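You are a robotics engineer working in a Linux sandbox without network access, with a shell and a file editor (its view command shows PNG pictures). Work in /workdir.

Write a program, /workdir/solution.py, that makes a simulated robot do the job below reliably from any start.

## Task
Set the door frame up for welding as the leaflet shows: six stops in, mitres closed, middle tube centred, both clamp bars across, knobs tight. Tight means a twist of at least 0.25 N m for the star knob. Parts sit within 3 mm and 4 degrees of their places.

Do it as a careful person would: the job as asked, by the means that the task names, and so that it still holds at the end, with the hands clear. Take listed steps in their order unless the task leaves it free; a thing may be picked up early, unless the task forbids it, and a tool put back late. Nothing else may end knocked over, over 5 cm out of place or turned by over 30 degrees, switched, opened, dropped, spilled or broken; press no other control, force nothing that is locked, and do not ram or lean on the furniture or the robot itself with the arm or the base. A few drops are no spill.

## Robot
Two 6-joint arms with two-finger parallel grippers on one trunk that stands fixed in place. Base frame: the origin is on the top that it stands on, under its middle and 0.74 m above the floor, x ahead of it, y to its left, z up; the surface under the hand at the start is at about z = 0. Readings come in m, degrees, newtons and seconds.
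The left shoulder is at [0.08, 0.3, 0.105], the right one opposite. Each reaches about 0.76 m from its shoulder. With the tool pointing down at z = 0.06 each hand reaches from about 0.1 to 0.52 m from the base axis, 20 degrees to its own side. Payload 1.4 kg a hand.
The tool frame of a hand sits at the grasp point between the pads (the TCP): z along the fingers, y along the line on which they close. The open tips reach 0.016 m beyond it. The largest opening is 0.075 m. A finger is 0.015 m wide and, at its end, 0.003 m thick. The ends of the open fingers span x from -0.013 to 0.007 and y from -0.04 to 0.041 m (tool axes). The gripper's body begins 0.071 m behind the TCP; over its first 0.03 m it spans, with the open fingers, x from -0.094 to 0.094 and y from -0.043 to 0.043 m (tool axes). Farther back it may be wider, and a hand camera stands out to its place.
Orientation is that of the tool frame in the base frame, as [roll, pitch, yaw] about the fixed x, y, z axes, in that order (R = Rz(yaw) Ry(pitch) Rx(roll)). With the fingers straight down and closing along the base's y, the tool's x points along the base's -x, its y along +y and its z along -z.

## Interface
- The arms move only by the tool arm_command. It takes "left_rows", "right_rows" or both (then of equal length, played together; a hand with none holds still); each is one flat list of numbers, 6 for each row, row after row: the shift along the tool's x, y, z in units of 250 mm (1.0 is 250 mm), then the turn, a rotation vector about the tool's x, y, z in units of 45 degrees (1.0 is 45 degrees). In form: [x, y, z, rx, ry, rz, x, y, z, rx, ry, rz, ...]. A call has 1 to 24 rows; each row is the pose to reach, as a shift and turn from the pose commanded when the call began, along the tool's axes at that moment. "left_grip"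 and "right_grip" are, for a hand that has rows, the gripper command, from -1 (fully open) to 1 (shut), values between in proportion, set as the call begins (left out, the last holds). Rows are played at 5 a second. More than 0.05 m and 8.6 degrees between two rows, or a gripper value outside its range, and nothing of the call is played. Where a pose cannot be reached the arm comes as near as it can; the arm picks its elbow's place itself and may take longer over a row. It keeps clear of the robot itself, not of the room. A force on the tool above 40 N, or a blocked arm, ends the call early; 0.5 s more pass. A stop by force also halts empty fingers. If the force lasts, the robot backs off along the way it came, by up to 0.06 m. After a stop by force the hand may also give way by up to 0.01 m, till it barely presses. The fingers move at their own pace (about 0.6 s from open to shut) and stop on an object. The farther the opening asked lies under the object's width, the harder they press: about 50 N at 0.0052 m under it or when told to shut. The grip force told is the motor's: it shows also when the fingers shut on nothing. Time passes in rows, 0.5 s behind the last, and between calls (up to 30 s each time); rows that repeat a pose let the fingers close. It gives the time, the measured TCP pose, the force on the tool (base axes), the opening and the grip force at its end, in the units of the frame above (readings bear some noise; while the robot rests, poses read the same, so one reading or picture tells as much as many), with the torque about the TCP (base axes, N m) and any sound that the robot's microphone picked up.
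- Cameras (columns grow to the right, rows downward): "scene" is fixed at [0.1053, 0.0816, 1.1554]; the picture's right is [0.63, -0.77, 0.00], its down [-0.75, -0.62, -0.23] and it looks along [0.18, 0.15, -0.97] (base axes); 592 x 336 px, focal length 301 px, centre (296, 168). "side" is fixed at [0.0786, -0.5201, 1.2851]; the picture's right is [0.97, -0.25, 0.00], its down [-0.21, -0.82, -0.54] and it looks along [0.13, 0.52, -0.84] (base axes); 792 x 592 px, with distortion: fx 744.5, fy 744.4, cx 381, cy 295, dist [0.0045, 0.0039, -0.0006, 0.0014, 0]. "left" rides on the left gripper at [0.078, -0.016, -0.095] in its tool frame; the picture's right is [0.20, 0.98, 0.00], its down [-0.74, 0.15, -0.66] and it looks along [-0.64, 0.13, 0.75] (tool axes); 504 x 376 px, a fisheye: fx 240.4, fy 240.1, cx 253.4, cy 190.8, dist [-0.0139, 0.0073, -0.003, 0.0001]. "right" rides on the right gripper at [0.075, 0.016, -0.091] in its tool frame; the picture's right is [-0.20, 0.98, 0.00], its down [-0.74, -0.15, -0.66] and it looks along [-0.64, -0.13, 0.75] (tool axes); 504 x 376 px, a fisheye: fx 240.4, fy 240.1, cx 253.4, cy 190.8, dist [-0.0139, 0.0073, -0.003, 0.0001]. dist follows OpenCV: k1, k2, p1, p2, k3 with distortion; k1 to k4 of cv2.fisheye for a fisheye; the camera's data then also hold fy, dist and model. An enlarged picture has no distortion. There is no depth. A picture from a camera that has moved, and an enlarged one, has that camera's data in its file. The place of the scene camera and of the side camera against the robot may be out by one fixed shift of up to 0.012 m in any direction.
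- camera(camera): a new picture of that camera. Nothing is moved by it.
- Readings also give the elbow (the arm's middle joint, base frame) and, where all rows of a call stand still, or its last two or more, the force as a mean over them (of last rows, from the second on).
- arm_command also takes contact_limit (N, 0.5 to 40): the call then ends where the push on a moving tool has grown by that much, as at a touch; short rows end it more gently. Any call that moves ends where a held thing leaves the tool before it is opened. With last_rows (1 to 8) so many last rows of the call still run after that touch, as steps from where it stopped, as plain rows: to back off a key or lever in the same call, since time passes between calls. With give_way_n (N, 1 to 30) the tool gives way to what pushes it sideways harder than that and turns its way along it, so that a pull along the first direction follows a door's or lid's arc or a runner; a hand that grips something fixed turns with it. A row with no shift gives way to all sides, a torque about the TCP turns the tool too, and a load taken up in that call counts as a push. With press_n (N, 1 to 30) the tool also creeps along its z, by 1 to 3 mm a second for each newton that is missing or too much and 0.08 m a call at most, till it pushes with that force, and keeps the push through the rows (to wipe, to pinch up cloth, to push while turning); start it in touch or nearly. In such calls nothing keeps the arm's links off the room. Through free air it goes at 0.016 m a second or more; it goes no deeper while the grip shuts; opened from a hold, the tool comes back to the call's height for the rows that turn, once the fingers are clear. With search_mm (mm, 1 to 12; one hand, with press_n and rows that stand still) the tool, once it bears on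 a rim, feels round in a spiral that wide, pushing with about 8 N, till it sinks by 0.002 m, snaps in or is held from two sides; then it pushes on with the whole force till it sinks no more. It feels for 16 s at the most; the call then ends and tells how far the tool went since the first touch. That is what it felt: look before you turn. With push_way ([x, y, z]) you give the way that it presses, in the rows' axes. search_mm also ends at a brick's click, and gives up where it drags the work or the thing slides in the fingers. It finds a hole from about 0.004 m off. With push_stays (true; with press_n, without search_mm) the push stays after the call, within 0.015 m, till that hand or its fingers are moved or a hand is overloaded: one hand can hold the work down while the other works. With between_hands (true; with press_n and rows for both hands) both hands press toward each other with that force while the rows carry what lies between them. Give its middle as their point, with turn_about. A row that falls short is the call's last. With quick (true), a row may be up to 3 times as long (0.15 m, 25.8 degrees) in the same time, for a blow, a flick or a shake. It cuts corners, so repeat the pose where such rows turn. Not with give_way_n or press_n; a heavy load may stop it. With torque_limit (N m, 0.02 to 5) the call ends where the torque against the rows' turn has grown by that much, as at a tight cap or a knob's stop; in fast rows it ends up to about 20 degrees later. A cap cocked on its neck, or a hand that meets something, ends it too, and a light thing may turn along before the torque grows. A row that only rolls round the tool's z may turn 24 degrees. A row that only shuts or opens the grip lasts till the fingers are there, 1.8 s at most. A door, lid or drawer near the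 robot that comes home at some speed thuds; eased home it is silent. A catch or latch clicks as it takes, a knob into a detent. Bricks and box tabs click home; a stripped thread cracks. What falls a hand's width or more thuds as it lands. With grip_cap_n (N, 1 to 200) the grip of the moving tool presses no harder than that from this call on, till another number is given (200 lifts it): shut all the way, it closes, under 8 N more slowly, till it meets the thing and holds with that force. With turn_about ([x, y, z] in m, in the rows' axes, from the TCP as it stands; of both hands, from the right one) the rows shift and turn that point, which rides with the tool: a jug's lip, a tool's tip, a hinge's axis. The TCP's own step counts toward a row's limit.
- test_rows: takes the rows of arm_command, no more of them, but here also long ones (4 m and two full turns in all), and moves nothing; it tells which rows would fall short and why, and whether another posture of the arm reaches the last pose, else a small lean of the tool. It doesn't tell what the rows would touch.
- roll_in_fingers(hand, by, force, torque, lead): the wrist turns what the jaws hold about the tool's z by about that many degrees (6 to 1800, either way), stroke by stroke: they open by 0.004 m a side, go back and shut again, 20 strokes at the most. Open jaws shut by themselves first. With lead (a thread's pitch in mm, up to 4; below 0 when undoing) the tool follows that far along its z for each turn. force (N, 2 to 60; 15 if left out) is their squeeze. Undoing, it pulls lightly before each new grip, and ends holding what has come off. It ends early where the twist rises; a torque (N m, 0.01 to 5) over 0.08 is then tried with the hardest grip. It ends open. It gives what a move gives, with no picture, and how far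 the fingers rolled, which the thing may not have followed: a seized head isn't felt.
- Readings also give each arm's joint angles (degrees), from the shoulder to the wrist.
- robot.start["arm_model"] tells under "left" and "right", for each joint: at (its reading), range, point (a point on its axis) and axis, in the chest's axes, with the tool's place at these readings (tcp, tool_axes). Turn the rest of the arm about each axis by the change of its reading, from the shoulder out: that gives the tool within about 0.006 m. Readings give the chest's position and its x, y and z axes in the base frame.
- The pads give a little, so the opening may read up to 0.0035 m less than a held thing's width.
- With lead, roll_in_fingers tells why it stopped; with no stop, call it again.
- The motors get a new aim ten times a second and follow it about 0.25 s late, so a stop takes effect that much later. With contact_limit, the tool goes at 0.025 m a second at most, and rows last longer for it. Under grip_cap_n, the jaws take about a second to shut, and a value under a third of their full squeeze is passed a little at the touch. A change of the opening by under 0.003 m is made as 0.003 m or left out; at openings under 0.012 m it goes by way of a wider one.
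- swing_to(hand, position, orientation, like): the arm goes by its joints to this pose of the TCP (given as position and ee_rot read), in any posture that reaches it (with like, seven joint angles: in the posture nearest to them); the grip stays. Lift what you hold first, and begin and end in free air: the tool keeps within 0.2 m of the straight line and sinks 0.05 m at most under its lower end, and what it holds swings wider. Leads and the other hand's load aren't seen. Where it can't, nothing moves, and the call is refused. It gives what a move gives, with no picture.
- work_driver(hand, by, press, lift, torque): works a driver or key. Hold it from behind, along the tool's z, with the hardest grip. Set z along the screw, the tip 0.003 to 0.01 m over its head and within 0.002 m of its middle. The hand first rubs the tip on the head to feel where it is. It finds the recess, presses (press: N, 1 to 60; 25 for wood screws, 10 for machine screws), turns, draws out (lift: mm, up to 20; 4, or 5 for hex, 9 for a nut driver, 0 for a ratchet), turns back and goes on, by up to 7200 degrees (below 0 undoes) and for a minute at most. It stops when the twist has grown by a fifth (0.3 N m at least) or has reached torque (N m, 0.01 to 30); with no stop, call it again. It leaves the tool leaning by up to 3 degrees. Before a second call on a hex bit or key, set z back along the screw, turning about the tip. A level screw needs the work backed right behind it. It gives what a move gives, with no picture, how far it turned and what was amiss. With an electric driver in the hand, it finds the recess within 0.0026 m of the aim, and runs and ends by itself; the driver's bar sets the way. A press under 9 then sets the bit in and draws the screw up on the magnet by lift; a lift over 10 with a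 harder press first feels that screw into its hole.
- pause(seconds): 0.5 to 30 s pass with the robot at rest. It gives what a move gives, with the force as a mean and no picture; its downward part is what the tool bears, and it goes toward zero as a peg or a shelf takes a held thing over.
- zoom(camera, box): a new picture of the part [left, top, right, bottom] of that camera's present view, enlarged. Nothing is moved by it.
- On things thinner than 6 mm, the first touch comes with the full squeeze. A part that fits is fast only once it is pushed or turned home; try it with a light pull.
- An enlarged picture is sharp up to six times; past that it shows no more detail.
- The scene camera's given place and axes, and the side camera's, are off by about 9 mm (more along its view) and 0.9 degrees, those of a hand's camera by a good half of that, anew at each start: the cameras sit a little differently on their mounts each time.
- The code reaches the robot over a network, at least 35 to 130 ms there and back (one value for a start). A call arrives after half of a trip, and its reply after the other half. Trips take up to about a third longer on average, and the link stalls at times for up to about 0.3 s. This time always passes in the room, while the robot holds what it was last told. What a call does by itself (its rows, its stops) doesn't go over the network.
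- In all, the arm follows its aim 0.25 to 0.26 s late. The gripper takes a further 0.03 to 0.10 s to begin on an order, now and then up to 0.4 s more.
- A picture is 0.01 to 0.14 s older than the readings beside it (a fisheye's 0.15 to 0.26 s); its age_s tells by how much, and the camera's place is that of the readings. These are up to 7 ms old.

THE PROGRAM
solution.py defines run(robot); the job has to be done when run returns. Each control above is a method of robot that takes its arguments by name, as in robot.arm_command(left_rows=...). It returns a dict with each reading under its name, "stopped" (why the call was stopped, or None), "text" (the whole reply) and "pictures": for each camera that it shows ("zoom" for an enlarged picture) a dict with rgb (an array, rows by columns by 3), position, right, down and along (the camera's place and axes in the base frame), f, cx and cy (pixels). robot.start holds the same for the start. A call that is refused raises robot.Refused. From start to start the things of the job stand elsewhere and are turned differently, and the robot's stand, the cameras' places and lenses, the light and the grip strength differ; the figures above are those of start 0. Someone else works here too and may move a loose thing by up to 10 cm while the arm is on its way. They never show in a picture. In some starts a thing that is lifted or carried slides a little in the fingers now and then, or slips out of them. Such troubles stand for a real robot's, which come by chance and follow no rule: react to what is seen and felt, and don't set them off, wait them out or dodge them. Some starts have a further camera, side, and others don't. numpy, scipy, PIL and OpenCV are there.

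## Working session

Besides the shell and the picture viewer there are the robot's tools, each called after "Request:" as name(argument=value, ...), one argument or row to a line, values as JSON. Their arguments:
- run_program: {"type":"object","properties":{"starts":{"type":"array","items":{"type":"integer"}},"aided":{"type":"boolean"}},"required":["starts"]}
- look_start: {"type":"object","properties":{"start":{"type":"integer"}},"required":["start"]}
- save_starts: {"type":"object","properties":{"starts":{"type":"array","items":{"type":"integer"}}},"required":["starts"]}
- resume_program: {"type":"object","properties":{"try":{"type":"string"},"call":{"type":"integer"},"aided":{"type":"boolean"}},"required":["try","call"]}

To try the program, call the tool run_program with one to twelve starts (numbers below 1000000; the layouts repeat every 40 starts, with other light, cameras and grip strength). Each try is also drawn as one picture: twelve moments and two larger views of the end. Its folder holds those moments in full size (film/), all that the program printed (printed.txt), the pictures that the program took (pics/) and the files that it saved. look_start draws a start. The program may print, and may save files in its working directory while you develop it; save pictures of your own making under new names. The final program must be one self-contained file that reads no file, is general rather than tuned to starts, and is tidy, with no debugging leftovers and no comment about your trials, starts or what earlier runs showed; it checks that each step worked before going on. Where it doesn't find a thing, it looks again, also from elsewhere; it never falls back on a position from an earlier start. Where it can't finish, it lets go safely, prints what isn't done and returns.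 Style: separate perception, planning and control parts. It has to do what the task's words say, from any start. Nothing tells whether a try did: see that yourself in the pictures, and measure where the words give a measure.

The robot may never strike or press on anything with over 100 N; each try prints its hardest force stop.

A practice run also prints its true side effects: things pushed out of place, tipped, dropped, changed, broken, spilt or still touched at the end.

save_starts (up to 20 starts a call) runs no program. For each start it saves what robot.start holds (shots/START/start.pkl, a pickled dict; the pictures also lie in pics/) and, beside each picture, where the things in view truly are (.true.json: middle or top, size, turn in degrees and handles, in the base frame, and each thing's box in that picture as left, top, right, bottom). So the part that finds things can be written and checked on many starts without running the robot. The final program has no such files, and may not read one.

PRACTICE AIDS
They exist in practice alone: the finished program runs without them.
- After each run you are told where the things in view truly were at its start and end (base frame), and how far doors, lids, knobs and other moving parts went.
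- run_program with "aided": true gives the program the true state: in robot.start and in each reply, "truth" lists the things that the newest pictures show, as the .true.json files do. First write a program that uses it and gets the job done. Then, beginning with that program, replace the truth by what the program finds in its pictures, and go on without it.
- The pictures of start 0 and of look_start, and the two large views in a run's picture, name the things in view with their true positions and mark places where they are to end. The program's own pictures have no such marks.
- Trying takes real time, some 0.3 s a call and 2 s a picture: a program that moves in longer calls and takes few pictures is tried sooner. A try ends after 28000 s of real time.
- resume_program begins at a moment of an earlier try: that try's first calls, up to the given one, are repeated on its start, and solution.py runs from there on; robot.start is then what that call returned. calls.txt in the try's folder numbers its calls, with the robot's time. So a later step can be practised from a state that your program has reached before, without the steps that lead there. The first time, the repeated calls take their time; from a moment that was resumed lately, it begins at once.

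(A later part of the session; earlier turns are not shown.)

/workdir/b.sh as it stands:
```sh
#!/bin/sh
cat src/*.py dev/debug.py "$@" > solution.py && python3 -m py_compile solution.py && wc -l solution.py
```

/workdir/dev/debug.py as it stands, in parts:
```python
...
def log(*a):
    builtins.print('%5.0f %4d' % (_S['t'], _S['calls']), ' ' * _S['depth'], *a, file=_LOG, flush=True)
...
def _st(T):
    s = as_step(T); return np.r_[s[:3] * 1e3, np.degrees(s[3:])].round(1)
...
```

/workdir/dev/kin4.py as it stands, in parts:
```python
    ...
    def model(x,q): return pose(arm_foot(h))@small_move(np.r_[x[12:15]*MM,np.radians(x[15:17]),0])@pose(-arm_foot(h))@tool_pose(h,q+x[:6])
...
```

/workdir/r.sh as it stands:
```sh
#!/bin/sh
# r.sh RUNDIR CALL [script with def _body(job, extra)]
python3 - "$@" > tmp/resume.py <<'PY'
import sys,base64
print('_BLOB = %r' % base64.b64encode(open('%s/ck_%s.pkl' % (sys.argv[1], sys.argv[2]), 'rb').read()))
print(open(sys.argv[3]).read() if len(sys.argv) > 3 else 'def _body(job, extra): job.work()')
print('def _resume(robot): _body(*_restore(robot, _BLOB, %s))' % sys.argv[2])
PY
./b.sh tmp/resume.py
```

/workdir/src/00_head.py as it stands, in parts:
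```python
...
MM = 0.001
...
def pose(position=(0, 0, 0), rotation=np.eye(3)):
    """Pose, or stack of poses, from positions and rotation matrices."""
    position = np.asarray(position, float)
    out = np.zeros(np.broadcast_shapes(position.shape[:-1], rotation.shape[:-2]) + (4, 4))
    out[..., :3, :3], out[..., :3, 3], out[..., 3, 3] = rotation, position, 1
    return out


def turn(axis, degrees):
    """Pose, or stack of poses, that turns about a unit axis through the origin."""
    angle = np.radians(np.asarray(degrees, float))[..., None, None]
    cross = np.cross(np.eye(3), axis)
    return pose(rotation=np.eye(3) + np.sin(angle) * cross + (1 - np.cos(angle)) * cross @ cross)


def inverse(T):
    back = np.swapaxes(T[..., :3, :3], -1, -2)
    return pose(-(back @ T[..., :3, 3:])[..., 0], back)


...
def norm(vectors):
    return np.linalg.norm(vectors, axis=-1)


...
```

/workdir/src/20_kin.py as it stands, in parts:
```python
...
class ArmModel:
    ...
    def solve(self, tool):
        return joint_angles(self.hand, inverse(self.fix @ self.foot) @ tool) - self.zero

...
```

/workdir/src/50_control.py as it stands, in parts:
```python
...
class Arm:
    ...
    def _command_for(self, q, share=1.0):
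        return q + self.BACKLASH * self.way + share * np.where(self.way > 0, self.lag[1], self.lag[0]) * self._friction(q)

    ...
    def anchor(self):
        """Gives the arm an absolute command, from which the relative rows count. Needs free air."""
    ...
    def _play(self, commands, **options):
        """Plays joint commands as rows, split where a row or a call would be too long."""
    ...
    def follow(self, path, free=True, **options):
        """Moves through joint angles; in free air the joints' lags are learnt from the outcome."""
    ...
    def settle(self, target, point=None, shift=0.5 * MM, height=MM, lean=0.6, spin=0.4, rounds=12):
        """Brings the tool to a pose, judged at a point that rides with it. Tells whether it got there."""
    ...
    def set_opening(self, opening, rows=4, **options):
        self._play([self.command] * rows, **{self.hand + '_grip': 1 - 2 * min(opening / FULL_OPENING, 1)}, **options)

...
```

```bash
cd /workdir && cut -c1-230 runs/019_start2/log.txt | grep -v "move_to\|set_opening\|settle -> True\|sink $" | head -150
```

```text
  353  247  move right stop None at [  71. -124.   12.] lean 45 gap 16 q [ 49. -19. 149.  53.  45. -95.] ==> right stop None at [ 120. -120.   20.] lean 45 gap 16 q [ 18.  -7. 154.  45.  46.  72.]
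  368  252   fit#1 stop share 0.16 moved [ 2.   4.4  4.1  0.   0.  -0.9]
  368  254   fit#2 stop share 0.11 moved [-2.9  4.4  0.1  0.   0.   0. ]
  368  254   fit#3 stop share 0.04 moved [0.1 3.1 0.1 0.  0.  1.5]
  368  254   fit#4 stop share 0.13 moved [-8.  -0.9  0.1  0.   0.   1.8]
  368  254   fit#5 stop share 0.09 moved [-3.5  1.   0.2  0.   0.  -6. ]
  368  254   fit#6 stop share 0.07 moved [-10.9   3.8   0.3   0.    0.   -3.9]
  368  254   fit#7 stop share 0.10 moved [0.2 3.5 0.1 0.  0.  6.2]
  368  254   fit#8 stop share 0.05 moved [5.  6.7 0.1 0.  0.  5. ]
  368  254   fit#9 stop share 0.07 moved [-3.6  3.4  0.1  0.   0.  -5. ]
  368  254   fit#10 stop share 0.09 moved [-7.8 -1.6  0.1  0.   0.  -4.2]
  368  254   fit#11 stop share 0.06 moved [-0.9  2.2  0.1  0.   0.  -2.3]
  368  254   fit#12 stop share 0.14 moved [-5.1  2.3  0.2  0.   0.   2.6]
  368  254   fit#13 stop share 0.10 moved [ 0.2  5.   0.1  0.   0.  -4.5]
  368  254   fit#14 stop share 0.11 moved [ 1.8  4.4 -0.   0.   0.   3.5]
  368  254   fit#15 stop share 0.13 moved [-0.3  0.9 -0.2  0.   0.   0. ]
  368  254  PRINT a stop does not lie as thought
  368  254  PRINT no plan stop
  368  254  move left long tube None at [436. 332.  10.] lean 0 gap 16 q [-12.  30.  90.  61.  88.  90.] ==> left long tube row 1 at [286.  -3.  34.] lean 0 gap 16 q [ 54.  35.  77.  69.  88. -37.]
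  388  261   fit#16 long tube share 0.70 moved [-1.4  1.9  0.6  0.   0.   0.4]
  403  269   fit#17 long tube share 0.86 moved [-0.1  0.3 -1.7 -0.3 -0.4 -0.1]
  403  270   fit#18 plate share 0.70 moved [-1.   1.4  0.4  0.4  0.1  0. ]
  432  292   sink -> True
  442  300   settle -> False err [-0.3  1.4  0.7  0.3 -0.1  0.4] F [-2.7, 2.8, -0.7]
  457  308   fit#19 plate share 0.90 moved [-0.3  0.2  0.6 -0.   0.   0. ]
  457  308   fit#20 long tube share 0.82 moved [ 0.3  2.8  0.   0.   0.  -0. ]
  457  319   fit#21 stop share 0.81 moved [-2.8 -0.4 -0.   0.   0.   0. ]
  457  319   fit#22 stop share 0.53 moved [-10.9  -7.2   0.    0.    0.  -13.7]
  457  319   fit#23 stop share 0.48 moved [-10.7  -3.7  -0.    0.    0.  -10. ]
  457  319   fit#24 stop share 0.16 moved [-1.3 -4.5  0.   0.   0.  -2.5]
  457  319   fit#25 stop share 0.35 moved [-2.7 -6.1  0.   0.   0.   5. ]
  457  319   fit#26 stop share 0.42 moved [-4.9  4.9 -0.   0.   0.  -1.7]
  457  319   fit#27 stop share 0.59 moved [ -7.7   2.6  -0.    0.    0.  -12.9]
  457  319   fit#28 stop share 0.88 moved [-10.7  -3.   -0.    0.    0.  -13.2]
  457  319   fit#29 stop share 0.25 moved [  1.9   1.2  -0.    0.    0.  -16.5]
  457  319   fit#30 stop share 0.21 moved [-2.3 -5.7  0.   0.   0.  -1.9]
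  457  319   fit#31 stop share 0.25 moved [  0.  -10.1   0.    0.    0.    8.6]
  457  319   fit#32 stop share 0.38 moved [-6.5  4.8 -0.   0.   0.  -4.7]
  457  319   fit#33 stop share 0.66 moved [-10.7  -1.8  -0.    0.    0.   -7.6]
  457  319   fit#34 stop share 0.46 moved [ 1.1 -0.2  0.   0.   0.   0. ]
  457  319  survey -> n=15 new: longt[366,299,10] short[196,500,10] short[246,225,10] middl[164,329,10] clamp[578,-291,6] clamp[448,-248,6] stark[457,-347,14] stark[483,-456,14] stop[78,-120,20] seated: lon(-52.6 2.8 -0.0|2.8)
  457  319  move left stop None at [  78. -120.   20.] lean 0 gap 16 q [78. 33. 82. 66. 88. 92.] ==> left stop B4 at [414.  74.  30.] lean 0 gap 16 q [25. 36. 75. 70. 88. 99.]
  473  324   fit#35 stop share 0.62 moved [ 0.  -1.1  5.5  0.   0.  -0.6]
  485  331   fit#36 stop share 0.62 moved [-0.8 -4.  -0.5 -1.  -0.2  0. ]
  485  332   fit#37 plate share 0.75 moved [-3.7  0.6 -1.6  0.3  0.4 -0.5]
  497  339   sink -> False
  499  341   fit#38 stop share 0.62 moved [ 0.   0.  -0.  -0.  -0.1 -0. ]
  499  342   fit#39 plate share 0.77 moved [ 3.2  0.5 -0.1  0.  -0.3  0.3]
  508  347   sink -> True
  512  350    fit#40 plate share 0.77 moved [-1.3 -0.1 -0.7  0.1  0.2  0.2]
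  512  351    fit#41 stop share 0.18 moved [ 0.6 -0.  -0.3  0.4  2.1  0. ]
  512  351   inspect -> stop [ 0.1 -0.6 -0.3  2.1  0.2  0. ]
  520  355   fit#42 plate share 0.90 moved [-0.3  0.2  0.6 -0.   0.   0. ]
  520  355   fit#43 long tube share 0.83 moved [-0.   0.1  0.   0.   0.   0. ]
  520  365  survey -> n=15 new:  seated: lon(-52.7 2.9 -0.0|2.9)
  520  365  move right long tube None at [287.   0.  34.] lean 0 gap 16 q [ 55.  36.  76.  69.  90. -37.] ==> right long tube row 1 at [286.  -3.  34.] lean 0 gap 16 q [ 55.  35.  77.  69.  90. -38.]
  534  370   fit#44 plate share 0.79 moved [ 1.8 -1.3  0.9  0.1 -0.  -0.3]
  547  381   fit#45 long tube share 0.76 moved [ 0.2  0.  -0.  -0.  -0.2 -0.4]
  562  393   settle -> False err [-0.3  1.1  0.  -0.1 -0.   0.1] F [0.6, 0.4, 3.2]
  572  401   settle -> False err [ 0.3 -0.4  0.2 -0.3  0.2 -0.5] F [1.7, 3.3, 1.5]
  587  409   fit#46 plate share 0.90 moved [-0.3  0.2  0.6 -0.   0.   0. ]
  587  409   fit#47 long tube share 0.82 moved [ 2.5  1.   0.   0.   0.  -0.7]
  587  419  survey -> n=15 new:  seated: lon(-50.5 1.0 -0.7|3.7)
  587  419  move right long tube None at [289.  -2.  34.] lean 0 gap 16 q [ 55.  36.  76.  69.  90. -37.] ==> right long tube row 1 at [286.  -3.  34.] lean 0 gap 16 q [ 55.  35.  77.  69.  90. -38.]
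  600  424   fit#48 plate share 0.80 moved [ 1.4 -1.5  0.8  0.1  0.1 -0.4]
  609  431   fit#49 long tube share 0.76 moved [ 0.3  0.   0.   0.  -0.2 -0. ]
  642  454   fit#50 plate share 0.90 moved [-0.3  0.2  0.6 -0.   0.   0. ]
  642  454   fit#51 long tube share 0.83 moved [ 0.7  0.6  0.   0.   0.  -0.3]
  642  464  survey -> n=15 new:  seated: lon(-52.3 0.6 -0.3|1.3)
  642  464  move right long tube None at [287.  -2.  34.] lean 0 gap 16 q [ 55.  35.  77.  69.  90. -37.] ==> right long tube row 1 at [286.  -3.  34.] lean 0 gap 16 q [ 55.  35.  77.  69.  90. -38.]
  656  469   fit#52 plate share 0.78 moved [ 1.3 -2.1  0.8 -0.   0.1 -0.4]
  666  477   fit#53 long tube share 0.75 moved [ 0.3  0.  -0.   0.  -0.2  0. ]
  681  489   settle -> False err [-0.3 -0.4 -0.1 -0.1 -0.  -0. ] F [-1.8, -1.3, 1.2]
  704  504   fit#54 plate share 0.90 moved [-0.3  0.2  0.6 -0.   0.   0. ]
  704  504   fit#55 long tube share 0.83 moved [ 0.8 -0.3  0.   0.   0.  -0.5]
  704  514  survey -> n=15 new:  seated: lon(-52.2 -0.3 -0.5|1.7)
  704  514  move right long tube None at [287.  -3.  34.] lean 0 gap 16 q [ 55.  35.  77.  69.  90. -37.] ==> right long tube row 1 at [286.  -3.  34.] lean 0 gap 16 q [ 55.  35.  77.  69.  90. -38.]
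  717  519   fit#56 plate share 0.79 moved [ 1.8 -0.8  0.8  0.1 -0.1 -0.3]
  730  530   fit#57 long tube share 0.81 moved [ 0.3  0.  -0.  -0.  -0.2 -0.2]
  745  542   settle -> False err [-1.3 -0.2 -0.   0.1  0.2 -0.1] F [-2.0, -1.9, 2.6]
  764  553   fit#58 plate share 0.90 moved [-0.3  0.2  0.6 -0.   0.   0. ]
  764  553   fit#59 long tube share 0.83 moved [ 2.  -0.7  0.   0.   0.   0.1]
  764  563  survey -> n=15 new:  seated: lon(-51.0 -0.7 0.1|2.3)
  764  563  move right long tube None at [288.  -3.  34.] lean 0 gap 16 q [ 55.  35.  77.  69.  90. -38.] ==> right long tube row 1 at [286.  -3.  34.] lean 0 gap 16 q [ 55.  35.  77.  69.  90. -38.]
  778  568   fit#60 plate share 0.78 moved [ 0.9  0.1  1.8  0.2 -0.1 -0.1]
  788  576   fit#61 long tube share 0.79 moved [ 0.2  0.   0.   0.  -0.  -0.2]
  802  588   settle -> False err [ 1.2 -1.  -0.1 -0.1 -0.2 -0.1] F [-0.6, -0.3, 2.7]
  822  600   fit#62 plate share 0.90 moved [-0.3  0.2  0.6 -0.   0.   0. ]
  822  600   fit#63 long tube share 0.85 moved [ 0.3 -0.2  0.   0.   0.  -0.1]
  822  610  survey -> n=15 new:  seated: lon(-52.7 -0.2 -0.1|0.4)
  822  610  move left long tube None at [366. 299.  10.] lean 10 gap 16 q [ -3.  16. 109.  57.  98.  88.] ==> left long tube row 4 at [392.  -2.  34.] lean 10 gap 16 q [ 41.  45.  58.  72.  80. -49.]
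  833  614   fit#64 long tube share 0.67 moved [-1.9 -1.  -2.2  0.   0.  -0. ]
  847  621   fit#65 long tube share 0.75 moved [-0.2 -0.5  0.8 -1.2 -0.5 -0. ]
  847  622   fit#66 plate share 0.80 moved [ 0.1 -0.2  0.3 -0.   0.2  0.1]
  870  639    settle -> False err [ 0.4 -1.   0.8 -0.1 -0.2 -0. ] F [-0.2, -0.1, -2.4]
  884  651   sink -> True
  895  659   settle -> False err [-0.5 -1.4  1.3  0.3 -0.3 -0.4] F [-3.9, 4.1, -1.0]
  911  667   fit#67 plate share 0.88 moved [-0.3  0.2  0.8 -0.   0.  -0. ]
  911  667   fit#68 long tube share 0.80 moved [ 0.5 -1.9  0.   0.   0.  -0.1]
  911  667   fit#69 long tube share 0.84 moved [ 0. -0.  0.  0.  0.  0.]
  911  677  survey -> n=15 new:  seated: lon(53.5 -2.0 -0.1|2.1) lon(-52.7 -0.2 -0.1|0.5)
  911  677  move right long tube None at [393.  -3.  34.] lean 10 gap 16 q [ 42.  45.  59.  71.  82. -50.] ==> right long tube row 4 at [392.  -2.  34.] lean 10 gap 16 q [ 42.  45.  58.  71.  82. -50.]
  924  682   fit#70 plate share 0.77 moved [ 2.2 -0.6  0.7  0.1 -0.1 -0.5]
  944  697   settle -> False err [ 0.5 -0.5  0.1  0.1 -0.1 -0.1] F [-0.3, 0.9, 1.1]
  945  699   fit#71 long tube share 0.72 moved [ 0.1  0.  -0.   0.  -0.2  0.1]
  960  711   settle -> False err [-0.4 -1.8 -0.3 -0.1 -0.  -0. ] F [-1.9, -1.0, 2.7]
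  970  719   settle -> False err [ 1.4  0.9  1.6  0.5 -0.7  0.2] F [-5.3, -4.6, -1.1]
  985  727   fit#72 plate share 0.88 moved [-0.3  0.2  0.8 -0.   0.  -0. ]
  985  727   fit#73 long tube share 0.82 moved [ 0.5 -1.4  0.   0.   0.  -0.1]
  985  727   fit#74 long tube share 0.84 moved [-0.  0.  0.  0.  0.  0.]
  985  737  survey -> n=15 new:  seated: lon(53.5 -1.4 -0.1|1.6) lon(-52.7 -0.2 -0.1|0.4)
  985  737  move right long tube None at [393.  -3.  34.] lean 10 gap 16 q [ 42.  45.  58.  71.  82. -50.] ==> right long tube row 4 at [392.  -2.  34.] lean 10 gap 16 q [ 42.  45.  58.  71.  82. -50.]
  999  742   fit#75 plate share 0.78 moved [ 2.1 -0.4  0.8  0.1  0.  -0.4]
 1008  750   fit#76 long tube share 0.74 moved [-0.  -0.   0.   0.  -0.1  0.2]
 1039  770   fit#77 plate share 0.89 moved [-0.3  0.2  0.8 -0.   0.  -0. ]
 1039  770   fit#78 long tube share 0.81 moved [ 0.5  1.2  0.   0.   0.  -0.1]
 1039  770   fit#79 long tube share 0.85 moved [ 0. -0.  0.  0.  0. -0.]
 1039  780  survey -> n=15 new:  seated: lon(53.5 1.2 -0.1|1.3) lon(-52.7 -0.2 -0.1|0.4)
 1039  780  move right long tube None at [393.  -0.  34.] lean 10 gap 16 q [ 40.  42.  64.  68.  82. -52.] ==> right long tube row 4 at [392.  -2.  34.] lean 10 gap 16 q [ 40.  41.  65.  68.  82. -52.]
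 1052  785   fit#80 plate share 0.78 moved [ 0.4 -1.7  0.6 -0.1  0.2 -0.5]
 1058  790   fit#81 long tube share 0.62 moved [ 0.8  0.  -0.   0.  -0.2  0.8]
 1073  802   settle -> False err [ 0.5 -0.3  0.   0.1  0.1  0.2] F [1.9, 2.2, 0.6]
 1092  814   fit#82 plate share 0.88 moved [-0.3  0.2  0.8 -0.   0.  -0. ]
 1092  814   fit#83 long tube share 0.82 moved [ 0.5 -0.9  0.   0.   0.  -0.1]
 1092  814   fit#84 long tube share 0.85 moved [ 0. -0.  0.  0.  0. -0.]
 1092  824  survey -> n=15 new:  seated: lon(53.5 -0.9 -0.1|1.1) lon(-52.7 -0.2 -0.1|0.5)
 1092  824  move left short tube None at [246. 225.  10.] lean 10 gap 16 q [ 18.  -9. 136.  49.  95.  48.] ==> left short tube column A at [338. 100.  34.] lean 10 gap 16 q [ 33.  18. 100.  55.  93.  32.]
 1103  828   fit#85 short tube share 0.67 moved [-1.7  1.1 -1.3  0.   0.  -0.2]
 1112  834   fit#86 short tube share 0.68 moved [ 0.   0.4  0.2 -0.3 -1.  -0.3]
 1112  835   fit#87 plate share 0.82 moved [ 0.6 -0.3 -0.7  0.5 -0.2  0.1]
 1136  853    settle -> False err [-0.  -0.6  0.1  0.1  0.2 -0. ] F [-2.5, 1.6, -1.8]
 1148  863   sink -> True
 1159  869   fit#88 plate share 0.88 moved [-0.3  0.2  0.8 -0.   0.   0. ]
 1159  869   fit#89 long tube share 0.79 moved [-0.1  0.1  0.   0.   0.   0. ]
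 1159  869   fit#90 long tube share 0.83 moved [ 0.  -0.1  0.   0.   0.   0. ]
 1159  869   fit#91 short tube share 0.76 moved [ 1.3 -1.   0.   0.   0.   0.9]
 1159  879  survey -> n=15 new:  seated: lon(53.4 -0.8 -0.1|1.0) lon(-52.7 -0.4 -0.1|0.5) sho(1.3 100.7 0.9|2.1)
 1159  879  move left short tube None at [340.  99.  34.] lean 10 gap 16 q [ 33.  18. 100.  55.  93.  33.] ==> left short tube column A at [338. 100.  34.] lean 10 gap 16 q [ 33.  18. 100.  55.  93.  32.]
 1171  883   fit#92 plate share 0.78 moved [-0.7  0.8 -1.   0.4  0.2  0. ]
 1180  890   fit#93 short tube share 0.47 moved [ 0.  -0.1 -0.  -0.1 -0.  -0.2]
 1192  897   fit#94 plate share 0.88 moved [-0.4  0.2  0.8 -0.   0.  -0. ]
 1192  897   fit#95 long tube share 0.83 moved [ 0.1 -0.1  0.   0.   0.  -0. ]
 1192  897   fit#96 long tube share 0.85 moved [-0.  -0.1  0.   0.   0.   0. ]
 1192  897   fit#97 short tube share 0.79 moved [-0.3  1.2  0.   0.   0.   0.2]
 1192  907  survey -> n=15 new:  seated: lon(53.5 -1.0 -0.1|1.2) lon(-52.7 -0.5 -0.0|0.6) sho(-0.3 102.9 0.2|1.3)
 1192  907  move left short tube None at [338. 101.  34.] lean 10 gap 16 q [ 33.  18. 100.  55.  93.  32.] ==> left short tube column A at [338. 100.  34.] lean 10 gap 16 q [ 33.  18. 100.  55.  93.  32.]
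 1203  911   fit#98 plate share 0.77 moved [-0.5  0.7 -0.7  0.3  0.2  0. ]
 1222  926   settle -> False err [-0.9 -1.7  0.6 -0.2 -0.1 -0.3] F [-2.4, 0.5, 0.3]
 1224  928   fit#99 short tube share 0.44 moved [ 0.  -0.1  0.   0.   0.   0. ]
 1240  938   fit#100 plate share 0.88 moved [-0.3  0.2  0.8 -0.   0.  -0. ]
```

```bash
cd /workdir && cut -c1-230 runs/019_start2/log.txt | grep -v "move_to\|set_opening\|settle -> True\|sink $\|fit#" | tail -n 26; tail -n 22 runs/019_start2/log.txt | cut -c1-200; ls runs/019_start2 | tr '\n' ' '; tail -n 3 runs/019_start2/calls.txt
```

```text
 1445 1111  move right short tube None at [ 339. -104.   34.] lean 0 gap 16 q [30. 28. 88. 65. 90. 28.] ==> right short tube column F at [ 340. -104.   34.] lean 0 gap 16 q [30. 29. 87. 65. 90. 28.]
 1474 1129   settle -> False err [-0.1 -1.1 -0.8 -0.   0.1 -0.2] F [-3.2, -1.9, -0.5]
 1490 1143   settle -> False err [ 0.2 -0.6  0.1 -0.  -0.1  0.1] F [-2.9, -0.9, 0.1]
 1502 1159  survey -> n=15 new:  seated: lon(53.4 -1.0 -0.1|1.1) lon(-52.7 -0.4 -0.1|0.5) sho(-0.0 -102.8 0.4|1.4) sho(-0.2 102.7 0.1|1.1) mid(0.4 1.5 0.1|1.6)
 1502 1159  move right short tube None at [ 340. -105.   34.] lean 0 gap 16 q [30. 29. 87. 65. 90. 27.] ==> right short tube column F at [ 340. -104.   34.] lean 0 gap 16 q [30. 29. 87. 65. 90. 28.]
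 1532 1178   settle -> False err [ 0.1 -0.8 -0.4 -0.2  0.2 -0.2] F [-1.3, -1.2, 1.2]
 1545 1196  survey -> n=15 new:  seated: lon(53.5 -0.6 -0.1|0.9) lon(-52.8 -0.3 -0.1|0.5) sho(0.1 -103.6 -0.3|2.1) sho(-0.2 102.7 0.1|1.1) mid(0.4 1.5 0.2|1.6)
 1545 1196  move right short tube None at [ 340. -106.   34.] lean 0 gap 16 q [30. 28. 88. 65. 90. 28.] ==> right short tube column F at [ 340. -104.   34.] lean 0 gap 16 q [30. 29. 87. 65. 90. 28.]
 1579 1226  survey -> n=15 new:  seated: lon(53.5 -0.7 -0.1|0.9) lon(-52.7 -0.8 -0.1|0.9) sho(-0.4 -103.6 -0.1|2.1) sho(-0.2 102.7 0.1|1.1) mid(0.4 1.5 0.1|1.6)
 1579 1226  move right short tube None at [ 340. -106.   34.] lean 0 gap 16 q [30. 28. 88. 65. 90. 28.] ==> right short tube column F at [ 340. -104.   34.] lean 0 gap 16 q [30. 29. 87. 65. 90. 28.]
 1611 1248   settle -> False err [-1.1 -0.5  0.  -0.2 -0.1 -0.1] F [0.0, -0.2, 6.0]
 1622 1264  survey -> n=15 new:  seated: lon(53.5 -0.6 -0.1|0.9) lon(-52.7 -1.1 -0.2|1.2) sho(-0.9 -103.2 0.5|2.1) sho(-0.2 102.7 0.1|1.1) mid(0.4 1.5 0.1|1.6)
 1622 1264  move left middle tube None at [340.  -1.  34.] lean 10 gap 16 q [43. 35. 76. 64. 95. 42.] ==> left middle tube the middle at [339.  -2.  34.] lean 10 gap 16 q [43. 35. 76. 64. 95. 43.]
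 1655 1284   settle -> False err [ 0.1 -0.4 -0.2 -0.  -0.1  0. ] F [-1.1, 0.2, 0.4]
 1678 1310  survey -> n=15 new:  seated: lon(53.6 -0.7 -0.1|1.0) lon(-52.7 -1.2 -0.2|1.3) sho(-0.9 -103.2 0.5|2.1) sho(-0.2 102.7 0.1|1.1) mid(0.5 -0.4 -0.2|0.8)
 1678 1310  move right clamp bar None at [ 448. -248.    6.] lean 10 gap 16 q [   9.   32.   86.   65.   80. -105.] ==> right clamp bar the right stud at [340. -52.  50.] lean 10 gap 16 q [39. 26. 85. 62. 96. 36.]
 1716 1330   sink -> True
 1728 1346  survey -> n=15 new:  seated: lon(53.6 -0.7 -0.1|1.0) lon(-52.7 -1.1 -0.1|1.3) sho(-0.9 -103.3 0.5|2.1) sho(-0.2 102.6 0.1|1.1) mid(0.6 -0.4 -0.3|0.9) cla(-0.5 -50.2 0.2|0.6)
 1728 1346  move right clamp bar None at [ 578. -291.    6.] lean 20 gap 16 q [  5.  52.  52.  64. 105.  47.] ==> right clamp bar the left stud at [339.  48.  50.] lean 20 gap 16 q [ 55.  32.  76.  61. 106.  51.]
 1766 1368   sink -> True
 1780 1385  survey -> n=15 new:  seated: lon(53.6 -0.6 -0.1|1.0) lon(-52.6 -1.2 -0.2|1.3) sho(-0.9 -103.3 0.5|2.1) sho(-0.1 102.6 0.2|1.0) mid(0.6 -0.5 -0.3|0.9) cla(0.2 49.4 -0.5|1.1) cla(-0.5 -50.2 0.2|0.6)
 1780 1385  move right star knob None at [ 457. -347.   14.] lean 10 gap 16 q [-8. 33. 82. 61. 98. 61.] ==> right star knob the right stud at [340. -52.  71.] lean 10 gap 16 q [ 41.  26.  80.  65.  86. -21.]
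 1816 1404   sink -> True
 1816 1404   screw_on [ 41.26  26.73  77.65  67.46  86.8  -20.66] [-0.9  0.7  7.   0.1  0.  -0.2]
 1816 1404  exit
 1816 1404  END real 547 cpu 64
 1780 1375   fit#182 clamp bar share 0.79 moved [ 0.2 -0.6  0.   0.   0.  -0.5]
 1780 1375   fit#183 clamp bar share 0.95 moved [-0. -0.  0.  0.  0.  0.]
 1780 1385  survey -> n=15 new:  seated: lon(53.6 -0.6 -0.1|1.0) lon(-52.6 -1.2 -0.2|1.3) sho(-0.9 -103.3 0.5|2.1) sho(-0.1 102.6 0.2|1.0) mid(0.6 -0.5 -0.3|0.9) cla(0.2 49.4 -0.5|1.1) cla(-0.5 -50.2 
 1780 1385  move right star knob None at [ 457. -347.   14.] lean 10 gap 16 q [-8. 33. 82. 61. 98. 61.] ==> right star knob the right stud at [340. -52.  71.] lean 10 gap 16 q [ 41.  26.  80.  65.  86
 1784 1386   set_opening -> 52.0 w 52.0
 1792 1389   fit#184 star knob share 0.54 moved [-2.2 -3.8 -1.5  0.   0.   2.8]
 1793 1390   move_to -> err [ 2.2 -0.  -0.6 -0.1 -0.3  0.2] F [4.9, 0.0, 0.8]
 1795 1391   settle -> True err [ 1.9 -0.  -1.1 -0.1 -0.5  0.3] F [5.1, -1.0, 0.4]
 1796 1392   move_to -> err [ 2.7 -0.5  0.8 -0.2 -0.6  0.3] F [-0.7, 0.6, 1.7]
 1797 1393   settle -> True err [ 0.4  0.   0.5  0.  -0.  -0.1] F [0.5, 0.3, 1.4]
 1799 1394   set_opening -> 0.0 w 34.7
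 1801 1395   move_to -> err [-1.2  0.2 -3.1 -0.   0.3 -0. ] F [0.0, 0.8, -2.8]
 1807 1398   fit#185 star knob share 0.54 moved [-0.5 -1.2  0.6  0.9 -0.2 -0.2]
 1807 1399   fit#186 plate share 0.78 moved [ 1.1  0.5 -0.   0.2 -0.  -0.2]
 1807 1399   sink 
 1810 1400    move_to -> err [ 2.8 -0.8  1.5  0.3 -0.5 -0.3] F [0.6, -0.9, 1.3]
 1814 1403    settle -> True err [ 0.1  0.   0.1 -0.2 -0.1 -0.2] F [-2.1, -0.9, -0.7]
 1816 1404    move_to -> err [-1.  -0.4  3.  -0.   0.1 -0.2] F [4.8, 5.6, 2.4]
 1816 1404   sink -> True
 1816 1404   screw_on [ 41.26  26.73  77.65  67.46  86.8  -20.66] [-0.9  0.7  7.   0.1  0.  -0.2]
 1816 1404  exit
 1816 1404  END real 547 cpu 64
calls.txt ck_1064.pkl ck_1111.pkl ck_1159.pkl ck_1196.pkl ck_1226.pkl ck_1264.pkl ck_1310.pkl ck_1346.pkl ck_1385.pkl ck_1404.pkl ck_319.pkl ck_365.pkl ck_419.pkl ck_464.pkl ck_514.pkl ck_563.pkl ck_610.pkl ck_677.pkl ck_737.pkl ck_780.pkl ck_824.pkl ck_879.pkl ck_907.pkl ck_948.pkl film film.png log.txt moves.pkl pics printed.txt sheet00.jpg sheet01.jpg sheet02.jpg sheet03.jpg sheet04.jpg sheet05.jpg sheet06.jpg sheet07.jpg sheet08.jpg sheet09.jpg solution.py 1402 1812.8 s arm_command
1403 1814.0 s arm_command
1404 1816.0 s arm_command
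```

```bash
cd /workdir && cat > dev/k1.py <<'EOF'
def _body(job, ex):
    arm = job.arms[ex['hand']]; h = arm.hand; seat = ex['at']; R = job.robot
    def show(tag, truth=False):
        r = arm.reply; t = ''
        if truth:
            T = R.camera(camera=h).get('truth', [])
            t = [{k: v for k, v in x.items() if k not in ('box', 'size', 'handles')} for x in T if ('knob' in x['name'] or 'bar' in x['name']) and norm(np.array(x['centre'][:2]) - [.35, -.05]) < .03]
        log(tag, 'at', _st(inverse(seat) @ arm.load_pose), 'lag', (arm.command - arm.read).round(1), 'F', r[h + '_force'], 'T', r[h + '_ft_torque'], 'w %.1f' % (arm.width * 1e3), t)
    def turned(a, z=0): return seat @ turn(Z, -np.asarray(a, float)) @ pose(z * Z) @ inverse(arm.held)
    def stroke(a, b, z=0, step=6, **k):
        try: arm.follow(arm.model.solve(turned(np.linspace(a, b, int(abs(b - a) / step) + 1)[1:], z)), **k)
        except Stopped as e: return True
    stopped = stroke(0, 120, 5 * MM, free=False, torque_limit=.4); show('first', True)
    for i in range(26):
        arm.set_opening(.054)
        if stopped: arm.anchor()
        here = -_st(inverse(seat) @ arm.load_pose)[5]
        back = 120 if not stopped else max(60 * round(here / 60), 60)
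        stroke(here, here - back, 1 * MM); a = here - back
        arm.settle(turned(a, MM), shift=1.5 * MM, height=1.5 * MM, lean=1, spin=3, rounds=3)
        arm.set_opening(0); show('grip')
        stopped = stroke(a, 120, 1 * MM, free=False, torque_limit=.4); show('stroke %d' % i, i % 3 == 0 or stopped)
        if stopped: break
    for lim in (.3, .3, .5, .5, .8, .8, 1.2, 1.2, 2, 2, 3):
        a = -_st(inverse(seat) @ arm.load_pose)[5]
        if a > 100:
            arm.set_opening(.054); arm.anchor(); stroke(a, a - 120, MM); a -= 120; arm.settle(turned(a, MM), shift=1.5 * MM, height=1.5 * MM, lean=1, spin=3, rounds=3); arm.set_opening(0)
        stroke(a, a + 24, MM, step=1.5, free=False, torque_limit=lim); show('limit %.1f' % lim, True); log(arm.reply['text'][-400:].replace('\n', ' | ') if lim in (.3, 3) else '')
    arm.set_opening(.054)
EOF
./r.sh runs/019_start2 1404 dev/k1.py
```

```text
1873 solution.py
```

Request:
resume_program(
  try="019_start2",
  call=1404,
  aided=true,
)

```text
start 2: the program ran to its end; ended at 1922 s after 58 calls; force stops 0; side effects: none; picture: runs/020_start2/film.png
truly, at the start (base frame, m): round stop middle [0.218, -0.355, 0.021], turned 75.0 degrees; round stop middle [0.206, -0.288, 0.021], turned -35.0 degrees; round stop middle [0.088, -0.116, 0.021], turned -110.0 degrees; round stop middle [0.188, 0.065, 0.021], turned -74.0 degrees; round stop middle [0.154, 0.007, 0.021], turned 120.0 degrees; round stop middle [0.293, -0.423, 0.021], turned -80.0 degrees; long frame tube middle [0.45, 0.332, 0.01], turned 102.0 degrees; long frame tube middle [0.379, 0.3, 0.01], turned -89.0 degrees; short frame tube middle [0.258, 0.228, 0.01], turned -150.0 degrees; short frame tube middle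 [0.211, 0.502, 0.01], turned 26.0 degrees; middle tube middle [0.178, 0.333, 0.01], turned -48.0 degrees; clamp bar middle [0.586, -0.292, 0.006], turned 44.0 degrees; clamp bar middle [0.456, -0.247, 0.006], turned 21.0 degrees; star knob middle [0.489, -0.456, 0.015], turned -61.0 degrees; star knob middle [0.464, -0.347, 0.015], turned 171.0 degrees; door frame leaflet middle [0.67, 0.034, 0.133], turned -87.0 degrees
truly, at the end (base frame, m): round stop middle [0.325, -0.125, 0.03], turned 33.0 degrees; round stop middle [0.275, -0.075, 0.03], turned -5.0 degrees; round stop middle [0.425, 0.075, 0.03], turned -51.0 degrees; round stop middle [0.275, 0.075, 0.03], turned -74.0 degrees; round stop middle [0.375, 0.125, 0.03], turned -29.0 degrees; round stop middle [0.425, -0.075, 0.03], turned 160.0 degrees; long frame tube middle [0.297, 0.0, 0.034], turned -90.0 degrees; long frame tube middle [0.403, -0.001, 0.034], turned 90.0 degrees; short frame tube middle [0.349, 0.103, 0.034], turned 180.0 degrees; short frame tube middle [0.349, -0.103, 0.034], turned 0.0 degrees; middle tube middle [0.351, 0.0, 0.034], turned 0.0 degrees; clamp bar middle [0.35, 0.05, 0.05], turned 90.0 degrees; clamp bar middle [0.349, -0.05, 0.05], turned -90.0 degrees; star knob middle [0.489, -0.456, 0.015], turned -61.0 degrees; star knob middle [0.35, -0.05, 0.076], turned -145.0 degrees; door frame leaflet middle [0.67, 0.034, 0.133], turned -87.0 degrees
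```

```bash
cd /workdir && cut -c1-520 runs/020_start2/log.txt | grep -v "set_opening\|settle"
```

```text
 1823 1406  STOPPED stopped in row 13 (right hand): the torque grew by the amount asked; the commanded pose is now the measured one
 1823 1407  first at [  -0.6    0.     5.9   -0.7   -0.3 -117.8] lag [0. 0. 0. 0. 0. 0.] F [1.6, 0.1, 0.7] T [-0.37, 0.49, -0.06] w 34.7 [{'name': 'clamp bar', 'centre': [0.349, -0.05, 0.05], 'yaw': -90.0, 'tilt': 0, 'foot_top_z': [0.044, 0.056]}, {'name': 'star knob', 'centre': [0.35, -0.05, 0.078], 'yaw': -178.0, 'tilt': 0, 'foot_top_z': [0.063, 0.092]}]
 1834 1413  grip at [-0.4 -0.   1.2 -0.   0.1  2.9] lag [ 0.2  1.   0.5 -0.7 -0.8 -0.4] F [1.0, 0.7, 4.6] T [-0.09, 0.04, -0.05] w 34.8 
 1841 1415  STOPPED stopped in row 7 (right hand): the torque grew by the amount asked; the commanded pose is now the measured one
 1841 1416  stroke 0 at [ -0.3  -0.7  -0.4  -0.5   0.3 -91.1] lag [0. 0. 0. 0. 0. 0.] F [0.1, 0.5, -1.9] T [0.14, -0.26, -0.04] w 34.8 [{'name': 'clamp bar', 'centre': [0.349, -0.05, 0.05], 'yaw': -90.0, 'tilt': 0, 'foot_top_z': [0.044, 0.056]}, {'name': 'star knob', 'centre': [0.35, -0.05, 0.077], 'yaw': 88.0, 'tilt': 0, 'foot_top_z': [0.063, 0.092]}]
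 1846 1419  limit 0.3 at [  -1.9    0.2    0.    -0.4    0.5 -113.1] lag [-0.3 -2.2  0.4  1.5  1.1  2.8] F [0.4, 1.1, -4.1] T [0.68, -0.53, 0.09] w 34.8 [{'name': 'clamp bar', 'centre': [0.349, -0.05, 0.05], 'yaw': -90.0, 'tilt': 0, 'foot_top_z': [0.044, 0.056]}, {'name': 'star knob', 'centre': [0.35, -0.05, 0.077], 'yaw': 66.0, 'tilt': 0, 'foot_top_z': [0.063, 0.092]}]
 1846 1419  : [-177.9, 8.9, 129.1] | right_force: [0.4, 1.1, -4.1] | right_ft_torque: [0.68, -0.53, 0.09] | right_width: 0.0348 | right_gripper_force: 55.9 | right_joint angles: [37.5, 26.2, 0.0, 79.6, 76.0, 98.9, 88.7] | right_elbow: [0.168, -0.217, 0.3421] | right joints allow a turn about the tool's z of: [20.0, -220.0] | chest position: [0.0, 0.0001, 0.1051] | chest axes: [[1.0, 0.0, 0.0], [0.0, 1.0, 0.0], [0.0, 0.0, 1.0]]
 1859 1426  STOPPED stopped in row 4 (right hand): the torque grew by the amount asked; the commanded pose is now the measured one
 1859 1427  limit 0.3 at [-1.5  3.3  1.6  0.5  0.4  5.3] lag [0. 0. 0. 0. 0. 0.] F [1.1, 1.1, -0.4] T [0.02, 0.25, -0.09] w 34.9 [{'name': 'clamp bar', 'centre': [0.349, -0.05, 0.05], 'yaw': -90.0, 'tilt': 0, 'foot_top_z': [0.044, 0.056]}, {'name': 'star knob', 'centre': [0.35, -0.05, 0.077], 'yaw': 63.0, 'tilt': 0, 'foot_top_z': [0.063, 0.092]}]
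 1859 1427  t_gripper_force: 56.6 | right_joint angles: [41.5, 27.0, 0.0, 78.6, 66.9, 86.0, -25.4] | right_elbow: [0.1649, -0.2071, 0.3402] | right joints allow a turn about the tool's z of: [150.0, -90.0] | chest position: [0.0, 0.0001, 0.1051] | chest axes: [[1.0, 0.0, 0.0], [0.0, 1.0, 0.0], [0.0, 0.0, 1.0]] | stopped in row 4 (right hand): the torque grew by the amount asked; the commanded pose is now the measured one
 1866 1430  limit 0.5 at [ -2.    1.6   1.4   0.4   0.4 -17.5] lag [-0.3  1.3 -1.3 -1.4  1.7  1.8] F [-3.4, -4.7, -1.7] T [0.31, 0.24, 0.08] w 34.9 [{'name': 'clamp bar', 'centre': [0.349, -0.05, 0.05], 'yaw': -90.0, 'tilt': 0, 'foot_top_z': [0.044, 0.056]}, {'name': 'star knob', 'centre': [0.35, -0.05, 0.077], 'yaw': 41.0, 'tilt': 0, 'foot_top_z': [0.063, 0.092]}]
 1866 1430  
 1871 1433  limit 0.5 at [ -0.6   1.4   1.4  -0.    0.2 -40.3] lag [-0.6  1.1 -1.1  1.3  1.3  1.7] F [-3.0, -2.6, -2.0] T [0.26, 0.14, 0.09] w 34.9 [{'name': 'clamp bar', 'centre': [0.349, -0.05, 0.05], 'yaw': -90.0, 'tilt': 0, 'foot_top_z': [0.044, 0.056]}, {'name': 'star knob', 'centre': [0.35, -0.05, 0.077], 'yaw': 18.0, 'tilt': 0, 'foot_top_z': [0.062, 0.091]}]
 1871 1433  
 1876 1436  limit 0.8 at [ -0.8   1.5   1.   -0.    0.4 -62.7] lag [-0.5 -2.1  0.4  1.3  1.4  2.1] F [2.9, 1.5, -1.6] T [0.36, 0.04, 0.08] w 34.9 [{'name': 'clamp bar', 'centre': [0.349, -0.05, 0.05], 'yaw': -90.0, 'tilt': 0, 'foot_top_z': [0.044, 0.056]}, {'name': 'star knob', 'centre': [0.35, -0.05, 0.077], 'yaw': -4.0, 'tilt': 0, 'foot_top_z': [0.062, 0.091]}]
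 1876 1436  
 1881 1439  limit 0.8 at [ -0.7   1.7   1.1   0.    0.5 -85.3] lag [-0.5 -2.2  0.6  1.2  1.4  2. ] F [3.2, 1.4, -2.1] T [0.36, -0.03, 0.06] w 34.9 [{'name': 'clamp bar', 'centre': [0.349, -0.05, 0.05], 'yaw': -90.0, 'tilt': 0, 'foot_top_z': [0.044, 0.056]}, {'name': 'star knob', 'centre': [0.35, -0.05, 0.077], 'yaw': -27.0, 'tilt': 0, 'foot_top_z': [0.062, 0.091]}]
 1881 1439  
 1886 1442  limit 1.2 at [  -0.7    2.1    0.7   -0.     0.5 -107.9] lag [-0.5 -2.1  0.5  1.3  1.3  2. ] F [2.7, 2.7, -2.6] T [0.21, 0.03, 0.12] w 34.9 [{'name': 'clamp bar', 'centre': [0.349, -0.05, 0.05], 'yaw': -90.0, 'tilt': 0, 'foot_top_z': [0.044, 0.056]}, {'name': 'star knob', 'centre': [0.35, -0.05, 0.077], 'yaw': -50.0, 'tilt': 0, 'foot_top_z': [0.062, 0.091]}]
 1886 1442  
 1904 1452  limit 1.2 at [ -1.6   1.5   0.4   0.6   0.3 -11.6] lag [-0.2  1.1 -1.3 -1.3  1.7  1. ] F [-2.2, -3.9, 0.8] T [0.15, 0.5, 0.08] w 35.1 [{'name': 'clamp bar', 'centre': [0.349, -0.05, 0.05], 'yaw': -90.0, 'tilt': 0, 'foot_top_z': [0.044, 0.056]}, {'name': 'star knob', 'centre': [0.35, -0.05, 0.077], 'yaw': -74.0, 'tilt': 0, 'foot_top_z': [0.062, 0.091]}]
 1904 1452  
 1910 1455  limit 2.0 at [ -0.6   1.3   0.4   0.4   0.2 -35.3] lag [-0.3  1.1 -1.3  1.3  1.6  1. ] F [-2.3, -1.9, -0.4] T [0.3, 0.11, 0.1] w 35.0 [{'name': 'clamp bar', 'centre': [0.349, -0.05, 0.05], 'yaw': -90.0, 'tilt': 0, 'foot_top_z': [0.044, 0.056]}, {'name': 'star knob', 'centre': [0.35, -0.05, 0.077], 'yaw': -97.0, 'tilt': 0, 'foot_top_z': [0.062, 0.091]}]
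 1910 1455  
 1915 1458  limit 2.0 at [ -0.7   1.4  -0.2   0.3   0.5 -58.8] lag [-0.3 -2.2  0.4  1.3  1.6  1.2] F [2.3, 1.5, 1.3] T [0.3, 0.05, 0.07] w 35.0 [{'name': 'clamp bar', 'centre': [0.349, -0.05, 0.05], 'yaw': -90.0, 'tilt': 0, 'foot_top_z': [0.044, 0.056]}, {'name': 'star knob', 'centre': [0.35, -0.05, 0.076], 'yaw': -121.0, 'tilt': 0, 'foot_top_z': [0.062, 0.091]}]
 1915 1458  
 1920 1461  limit 3.0 at [ -0.7   1.8  -0.4   0.3   0.6 -82.5] lag [-0.3 -2.2  0.3  1.3  1.6  1. ] F [3.1, 0.9, -0.1] T [0.37, 0.0, 0.12] w 35.1 [{'name': 'clamp bar', 'centre': [0.349, -0.05, 0.05], 'yaw': -90.0, 'tilt': 0, 'foot_top_z': [0.044, 0.056]}, {'name': 'star knob', 'centre': [0.35, -0.05, 0.076], 'yaw': -145.0, 'tilt': 0, 'foot_top_z': [0.062, 0.091]}]
 1920 1461  ot: [-178.6, 7.9, 159.6] | right_force: [3.1, 0.9, -0.1] | right_ft_torque: [0.37, 0.0, 0.12] | right_width: 0.0351 | right_gripper_force: 55.5 | right_joint angles: [37.9, 26.9, 0.0, 78.9, 71.3, 97.4, 58.3] | right_elbow: [0.17, -0.2139, 0.3401] | right joints allow a turn about the tool's z of: [50.0, -180.0] | chest position: [0.0, 0.0001, 0.1051] | chest axes: [[1.0, 0.0, 0.0], [0.0, 1.0, 0.0], [0.0, 0.0, 1.0]]
 1922 1462  END real 52 cpu 1
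```

```bash
cd /workdir && cat > dev/k1.py <<'EOF'
def _body(job, ex):
    arm = job.arms[ex['hand']]; h = arm.hand; seat = ex['at']; R = job.robot
    def show(tag, truth=False):
        r = arm.reply; t = ''
        if truth:
            T = R.camera(camera=h).get('truth', [])
            t = [(x['centre'][2], x['yaw']) for x in T if ('knob' in x['name'] or 'bar' in x['name']) and norm(np.array(x['centre'][:2]) - [.35, -.05]) < .03]
        log(tag, 'at', _st(inverse(seat) @ arm.load_pose), 'lag', (arm.command - arm.read).round(1), 'F', r[h + '_force'], 'T', r[h + '_ft_torque'], 'w %.1f' % (arm.width * 1e3), t,
            [l for l in r['text'].split('\n') if not l.startswith(('left', 'right', 'chest', 'time', 'stopped'))] or '')
    def turned(a, z=0): return seat @ turn(Z, -np.asarray(a, float)) @ pose(z * Z) @ inverse(arm.held)
    def angle(): return -_st(inverse(seat) @ arm.load_pose)[5]
    def stroke(a, b, z=0, step=6, **k):
        try: arm.follow(arm.model.solve(turned(np.linspace(a, b, int(abs(b - a) / step) + 2)[1:], z)), **k)
        except Stopped as e: return True
    def regrip():
        arm.set_opening(.054); a = angle(); stroke(a, a - 120, MM)
        arm.settle(turned(a - 120, MM), shift=1.5 * MM, height=1.5 * MM, lean=1, spin=3, rounds=3); arm.set_opening(0); show('grip')
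    z = 5 * MM; tight = False
    for i in range(26):
        while angle() < 112 and not tight:
            stopped = stroke(angle(), 120, z, free=False, torque_limit=.6); show('stroke %d' % i, i % 3 == 0 or stopped)
            if stopped:
                stroke(angle(), angle() + 4, z, free=False); show('probe', True)
                tight = abs(arm.reply[h + '_ft_torque'][2]) > .25
        if tight: break
        z = MM; regrip()
    if angle() > 70:
        arm.set_opening(.054); a = angle(); stroke(a, a - 60, MM); arm.settle(turned(a - 60, MM), shift=1.5 * MM, height=1.5 * MM, lean=1, spin=3, rounds=3); arm.set_opening(0); show('grip', True)
    a = angle()
    for k in range(1, 22):
        arm._play([arm._command_for(arm.model.solve(turned(a + 3 * k, MM)))] * 3); show('more %d' % (3 * k), True)
        if abs(arm.reply[h + '_ft_torque'][2]) > 2.5: break
    arm.set_opening(.054); show('end', True)
EOF
./r.sh runs/019_start2 1404 dev/k1.py
```

```text
1877 solution.py
```

Request:
resume_program(
  try="019_start2",
  call=1404,
  aided=true,
)

```text
start 2: the program ran to its end; ended at 2207 s after 200 calls; force stops 0; side effects: star knob is still touched; picture: runs/021_start2/film.png
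truly, at the start (base frame, m): round stop middle [0.218, -0.355, 0.021], turned 75.0 degrees; round stop middle [0.206, -0.288, 0.021], turned -35.0 degrees; round stop middle [0.088, -0.116, 0.021], turned -110.0 degrees; round stop middle [0.188, 0.065, 0.021], turned -74.0 degrees; round stop middle [0.154, 0.007, 0.021], turned 120.0 degrees; round stop middle [0.293, -0.423, 0.021], turned -80.0 degrees; long frame tube middle [0.45, 0.332, 0.01], turned 102.0 degrees; long frame tube middle [0.379, 0.3, 0.01], turned -89.0 degrees; short frame tube middle [0.258, 0.228, 0.01], turned -150.0 degrees; short frame tube middle [0.211, 0.502, 0.01], turned 26.0 degrees; middle tube middle [0.178, 0.333, 0.01], turned -48.0 degrees; clamp bar middle [0.586, -0.292, 0.006], turned 44.0 degrees; clamp bar middle [0.456, -0.247, 0.006], turned 21.0 degrees; star knob middle [0.489, -0.456, 0.015], turned -61.0 degrees; star knob middle [0.464, -0.347, 0.015], turned 171.0 degrees; door frame leaflet middle [0.67, 0.034, 0.133], turned -87.0 degrees
truly, at the end (base frame, m): round stop middle [0.325, -0.125, 0.03], turned 33.0 degrees; round stop middle [0.275, -0.075, 0.03], turned -5.0 degrees; round stop middle [0.425, 0.075, 0.03], turned -51.0 degrees; round stop middle [0.275, 0.075, 0.03], turned -74.0 degrees; round stop middle [0.375, 0.125, 0.03], turned -29.0 degrees; round stop middle [0.425, -0.075, 0.03], turned 160.0 degrees; long frame tube middle [0.297, 0.0, 0.034], turned -90.0 degrees; long frame tube middle [0.403, -0.001, 0.034], turned 90.0 degrees; short frame tube middle [0.349, 0.103, 0.034], turned 180.0 degrees; short frame tube middle [0.349, -0.103, 0.034], turned 0.0 degrees; middle tube middle [0.351, 0.0, 0.034], turned 0.0 degrees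; clamp bar middle [0.35, 0.05, 0.05], turned 90.0 degrees; clamp bar middle [0.349, -0.05, 0.05], turned -90.0 degrees; star knob middle [0.489, -0.456, 0.015], turned -61.0 degrees; star knob middle [0.35, -0.05, 0.07], turned -143.0 degrees; door frame leaflet middle [0.67, 0.034, 0.133], turned -87.0 degrees
```

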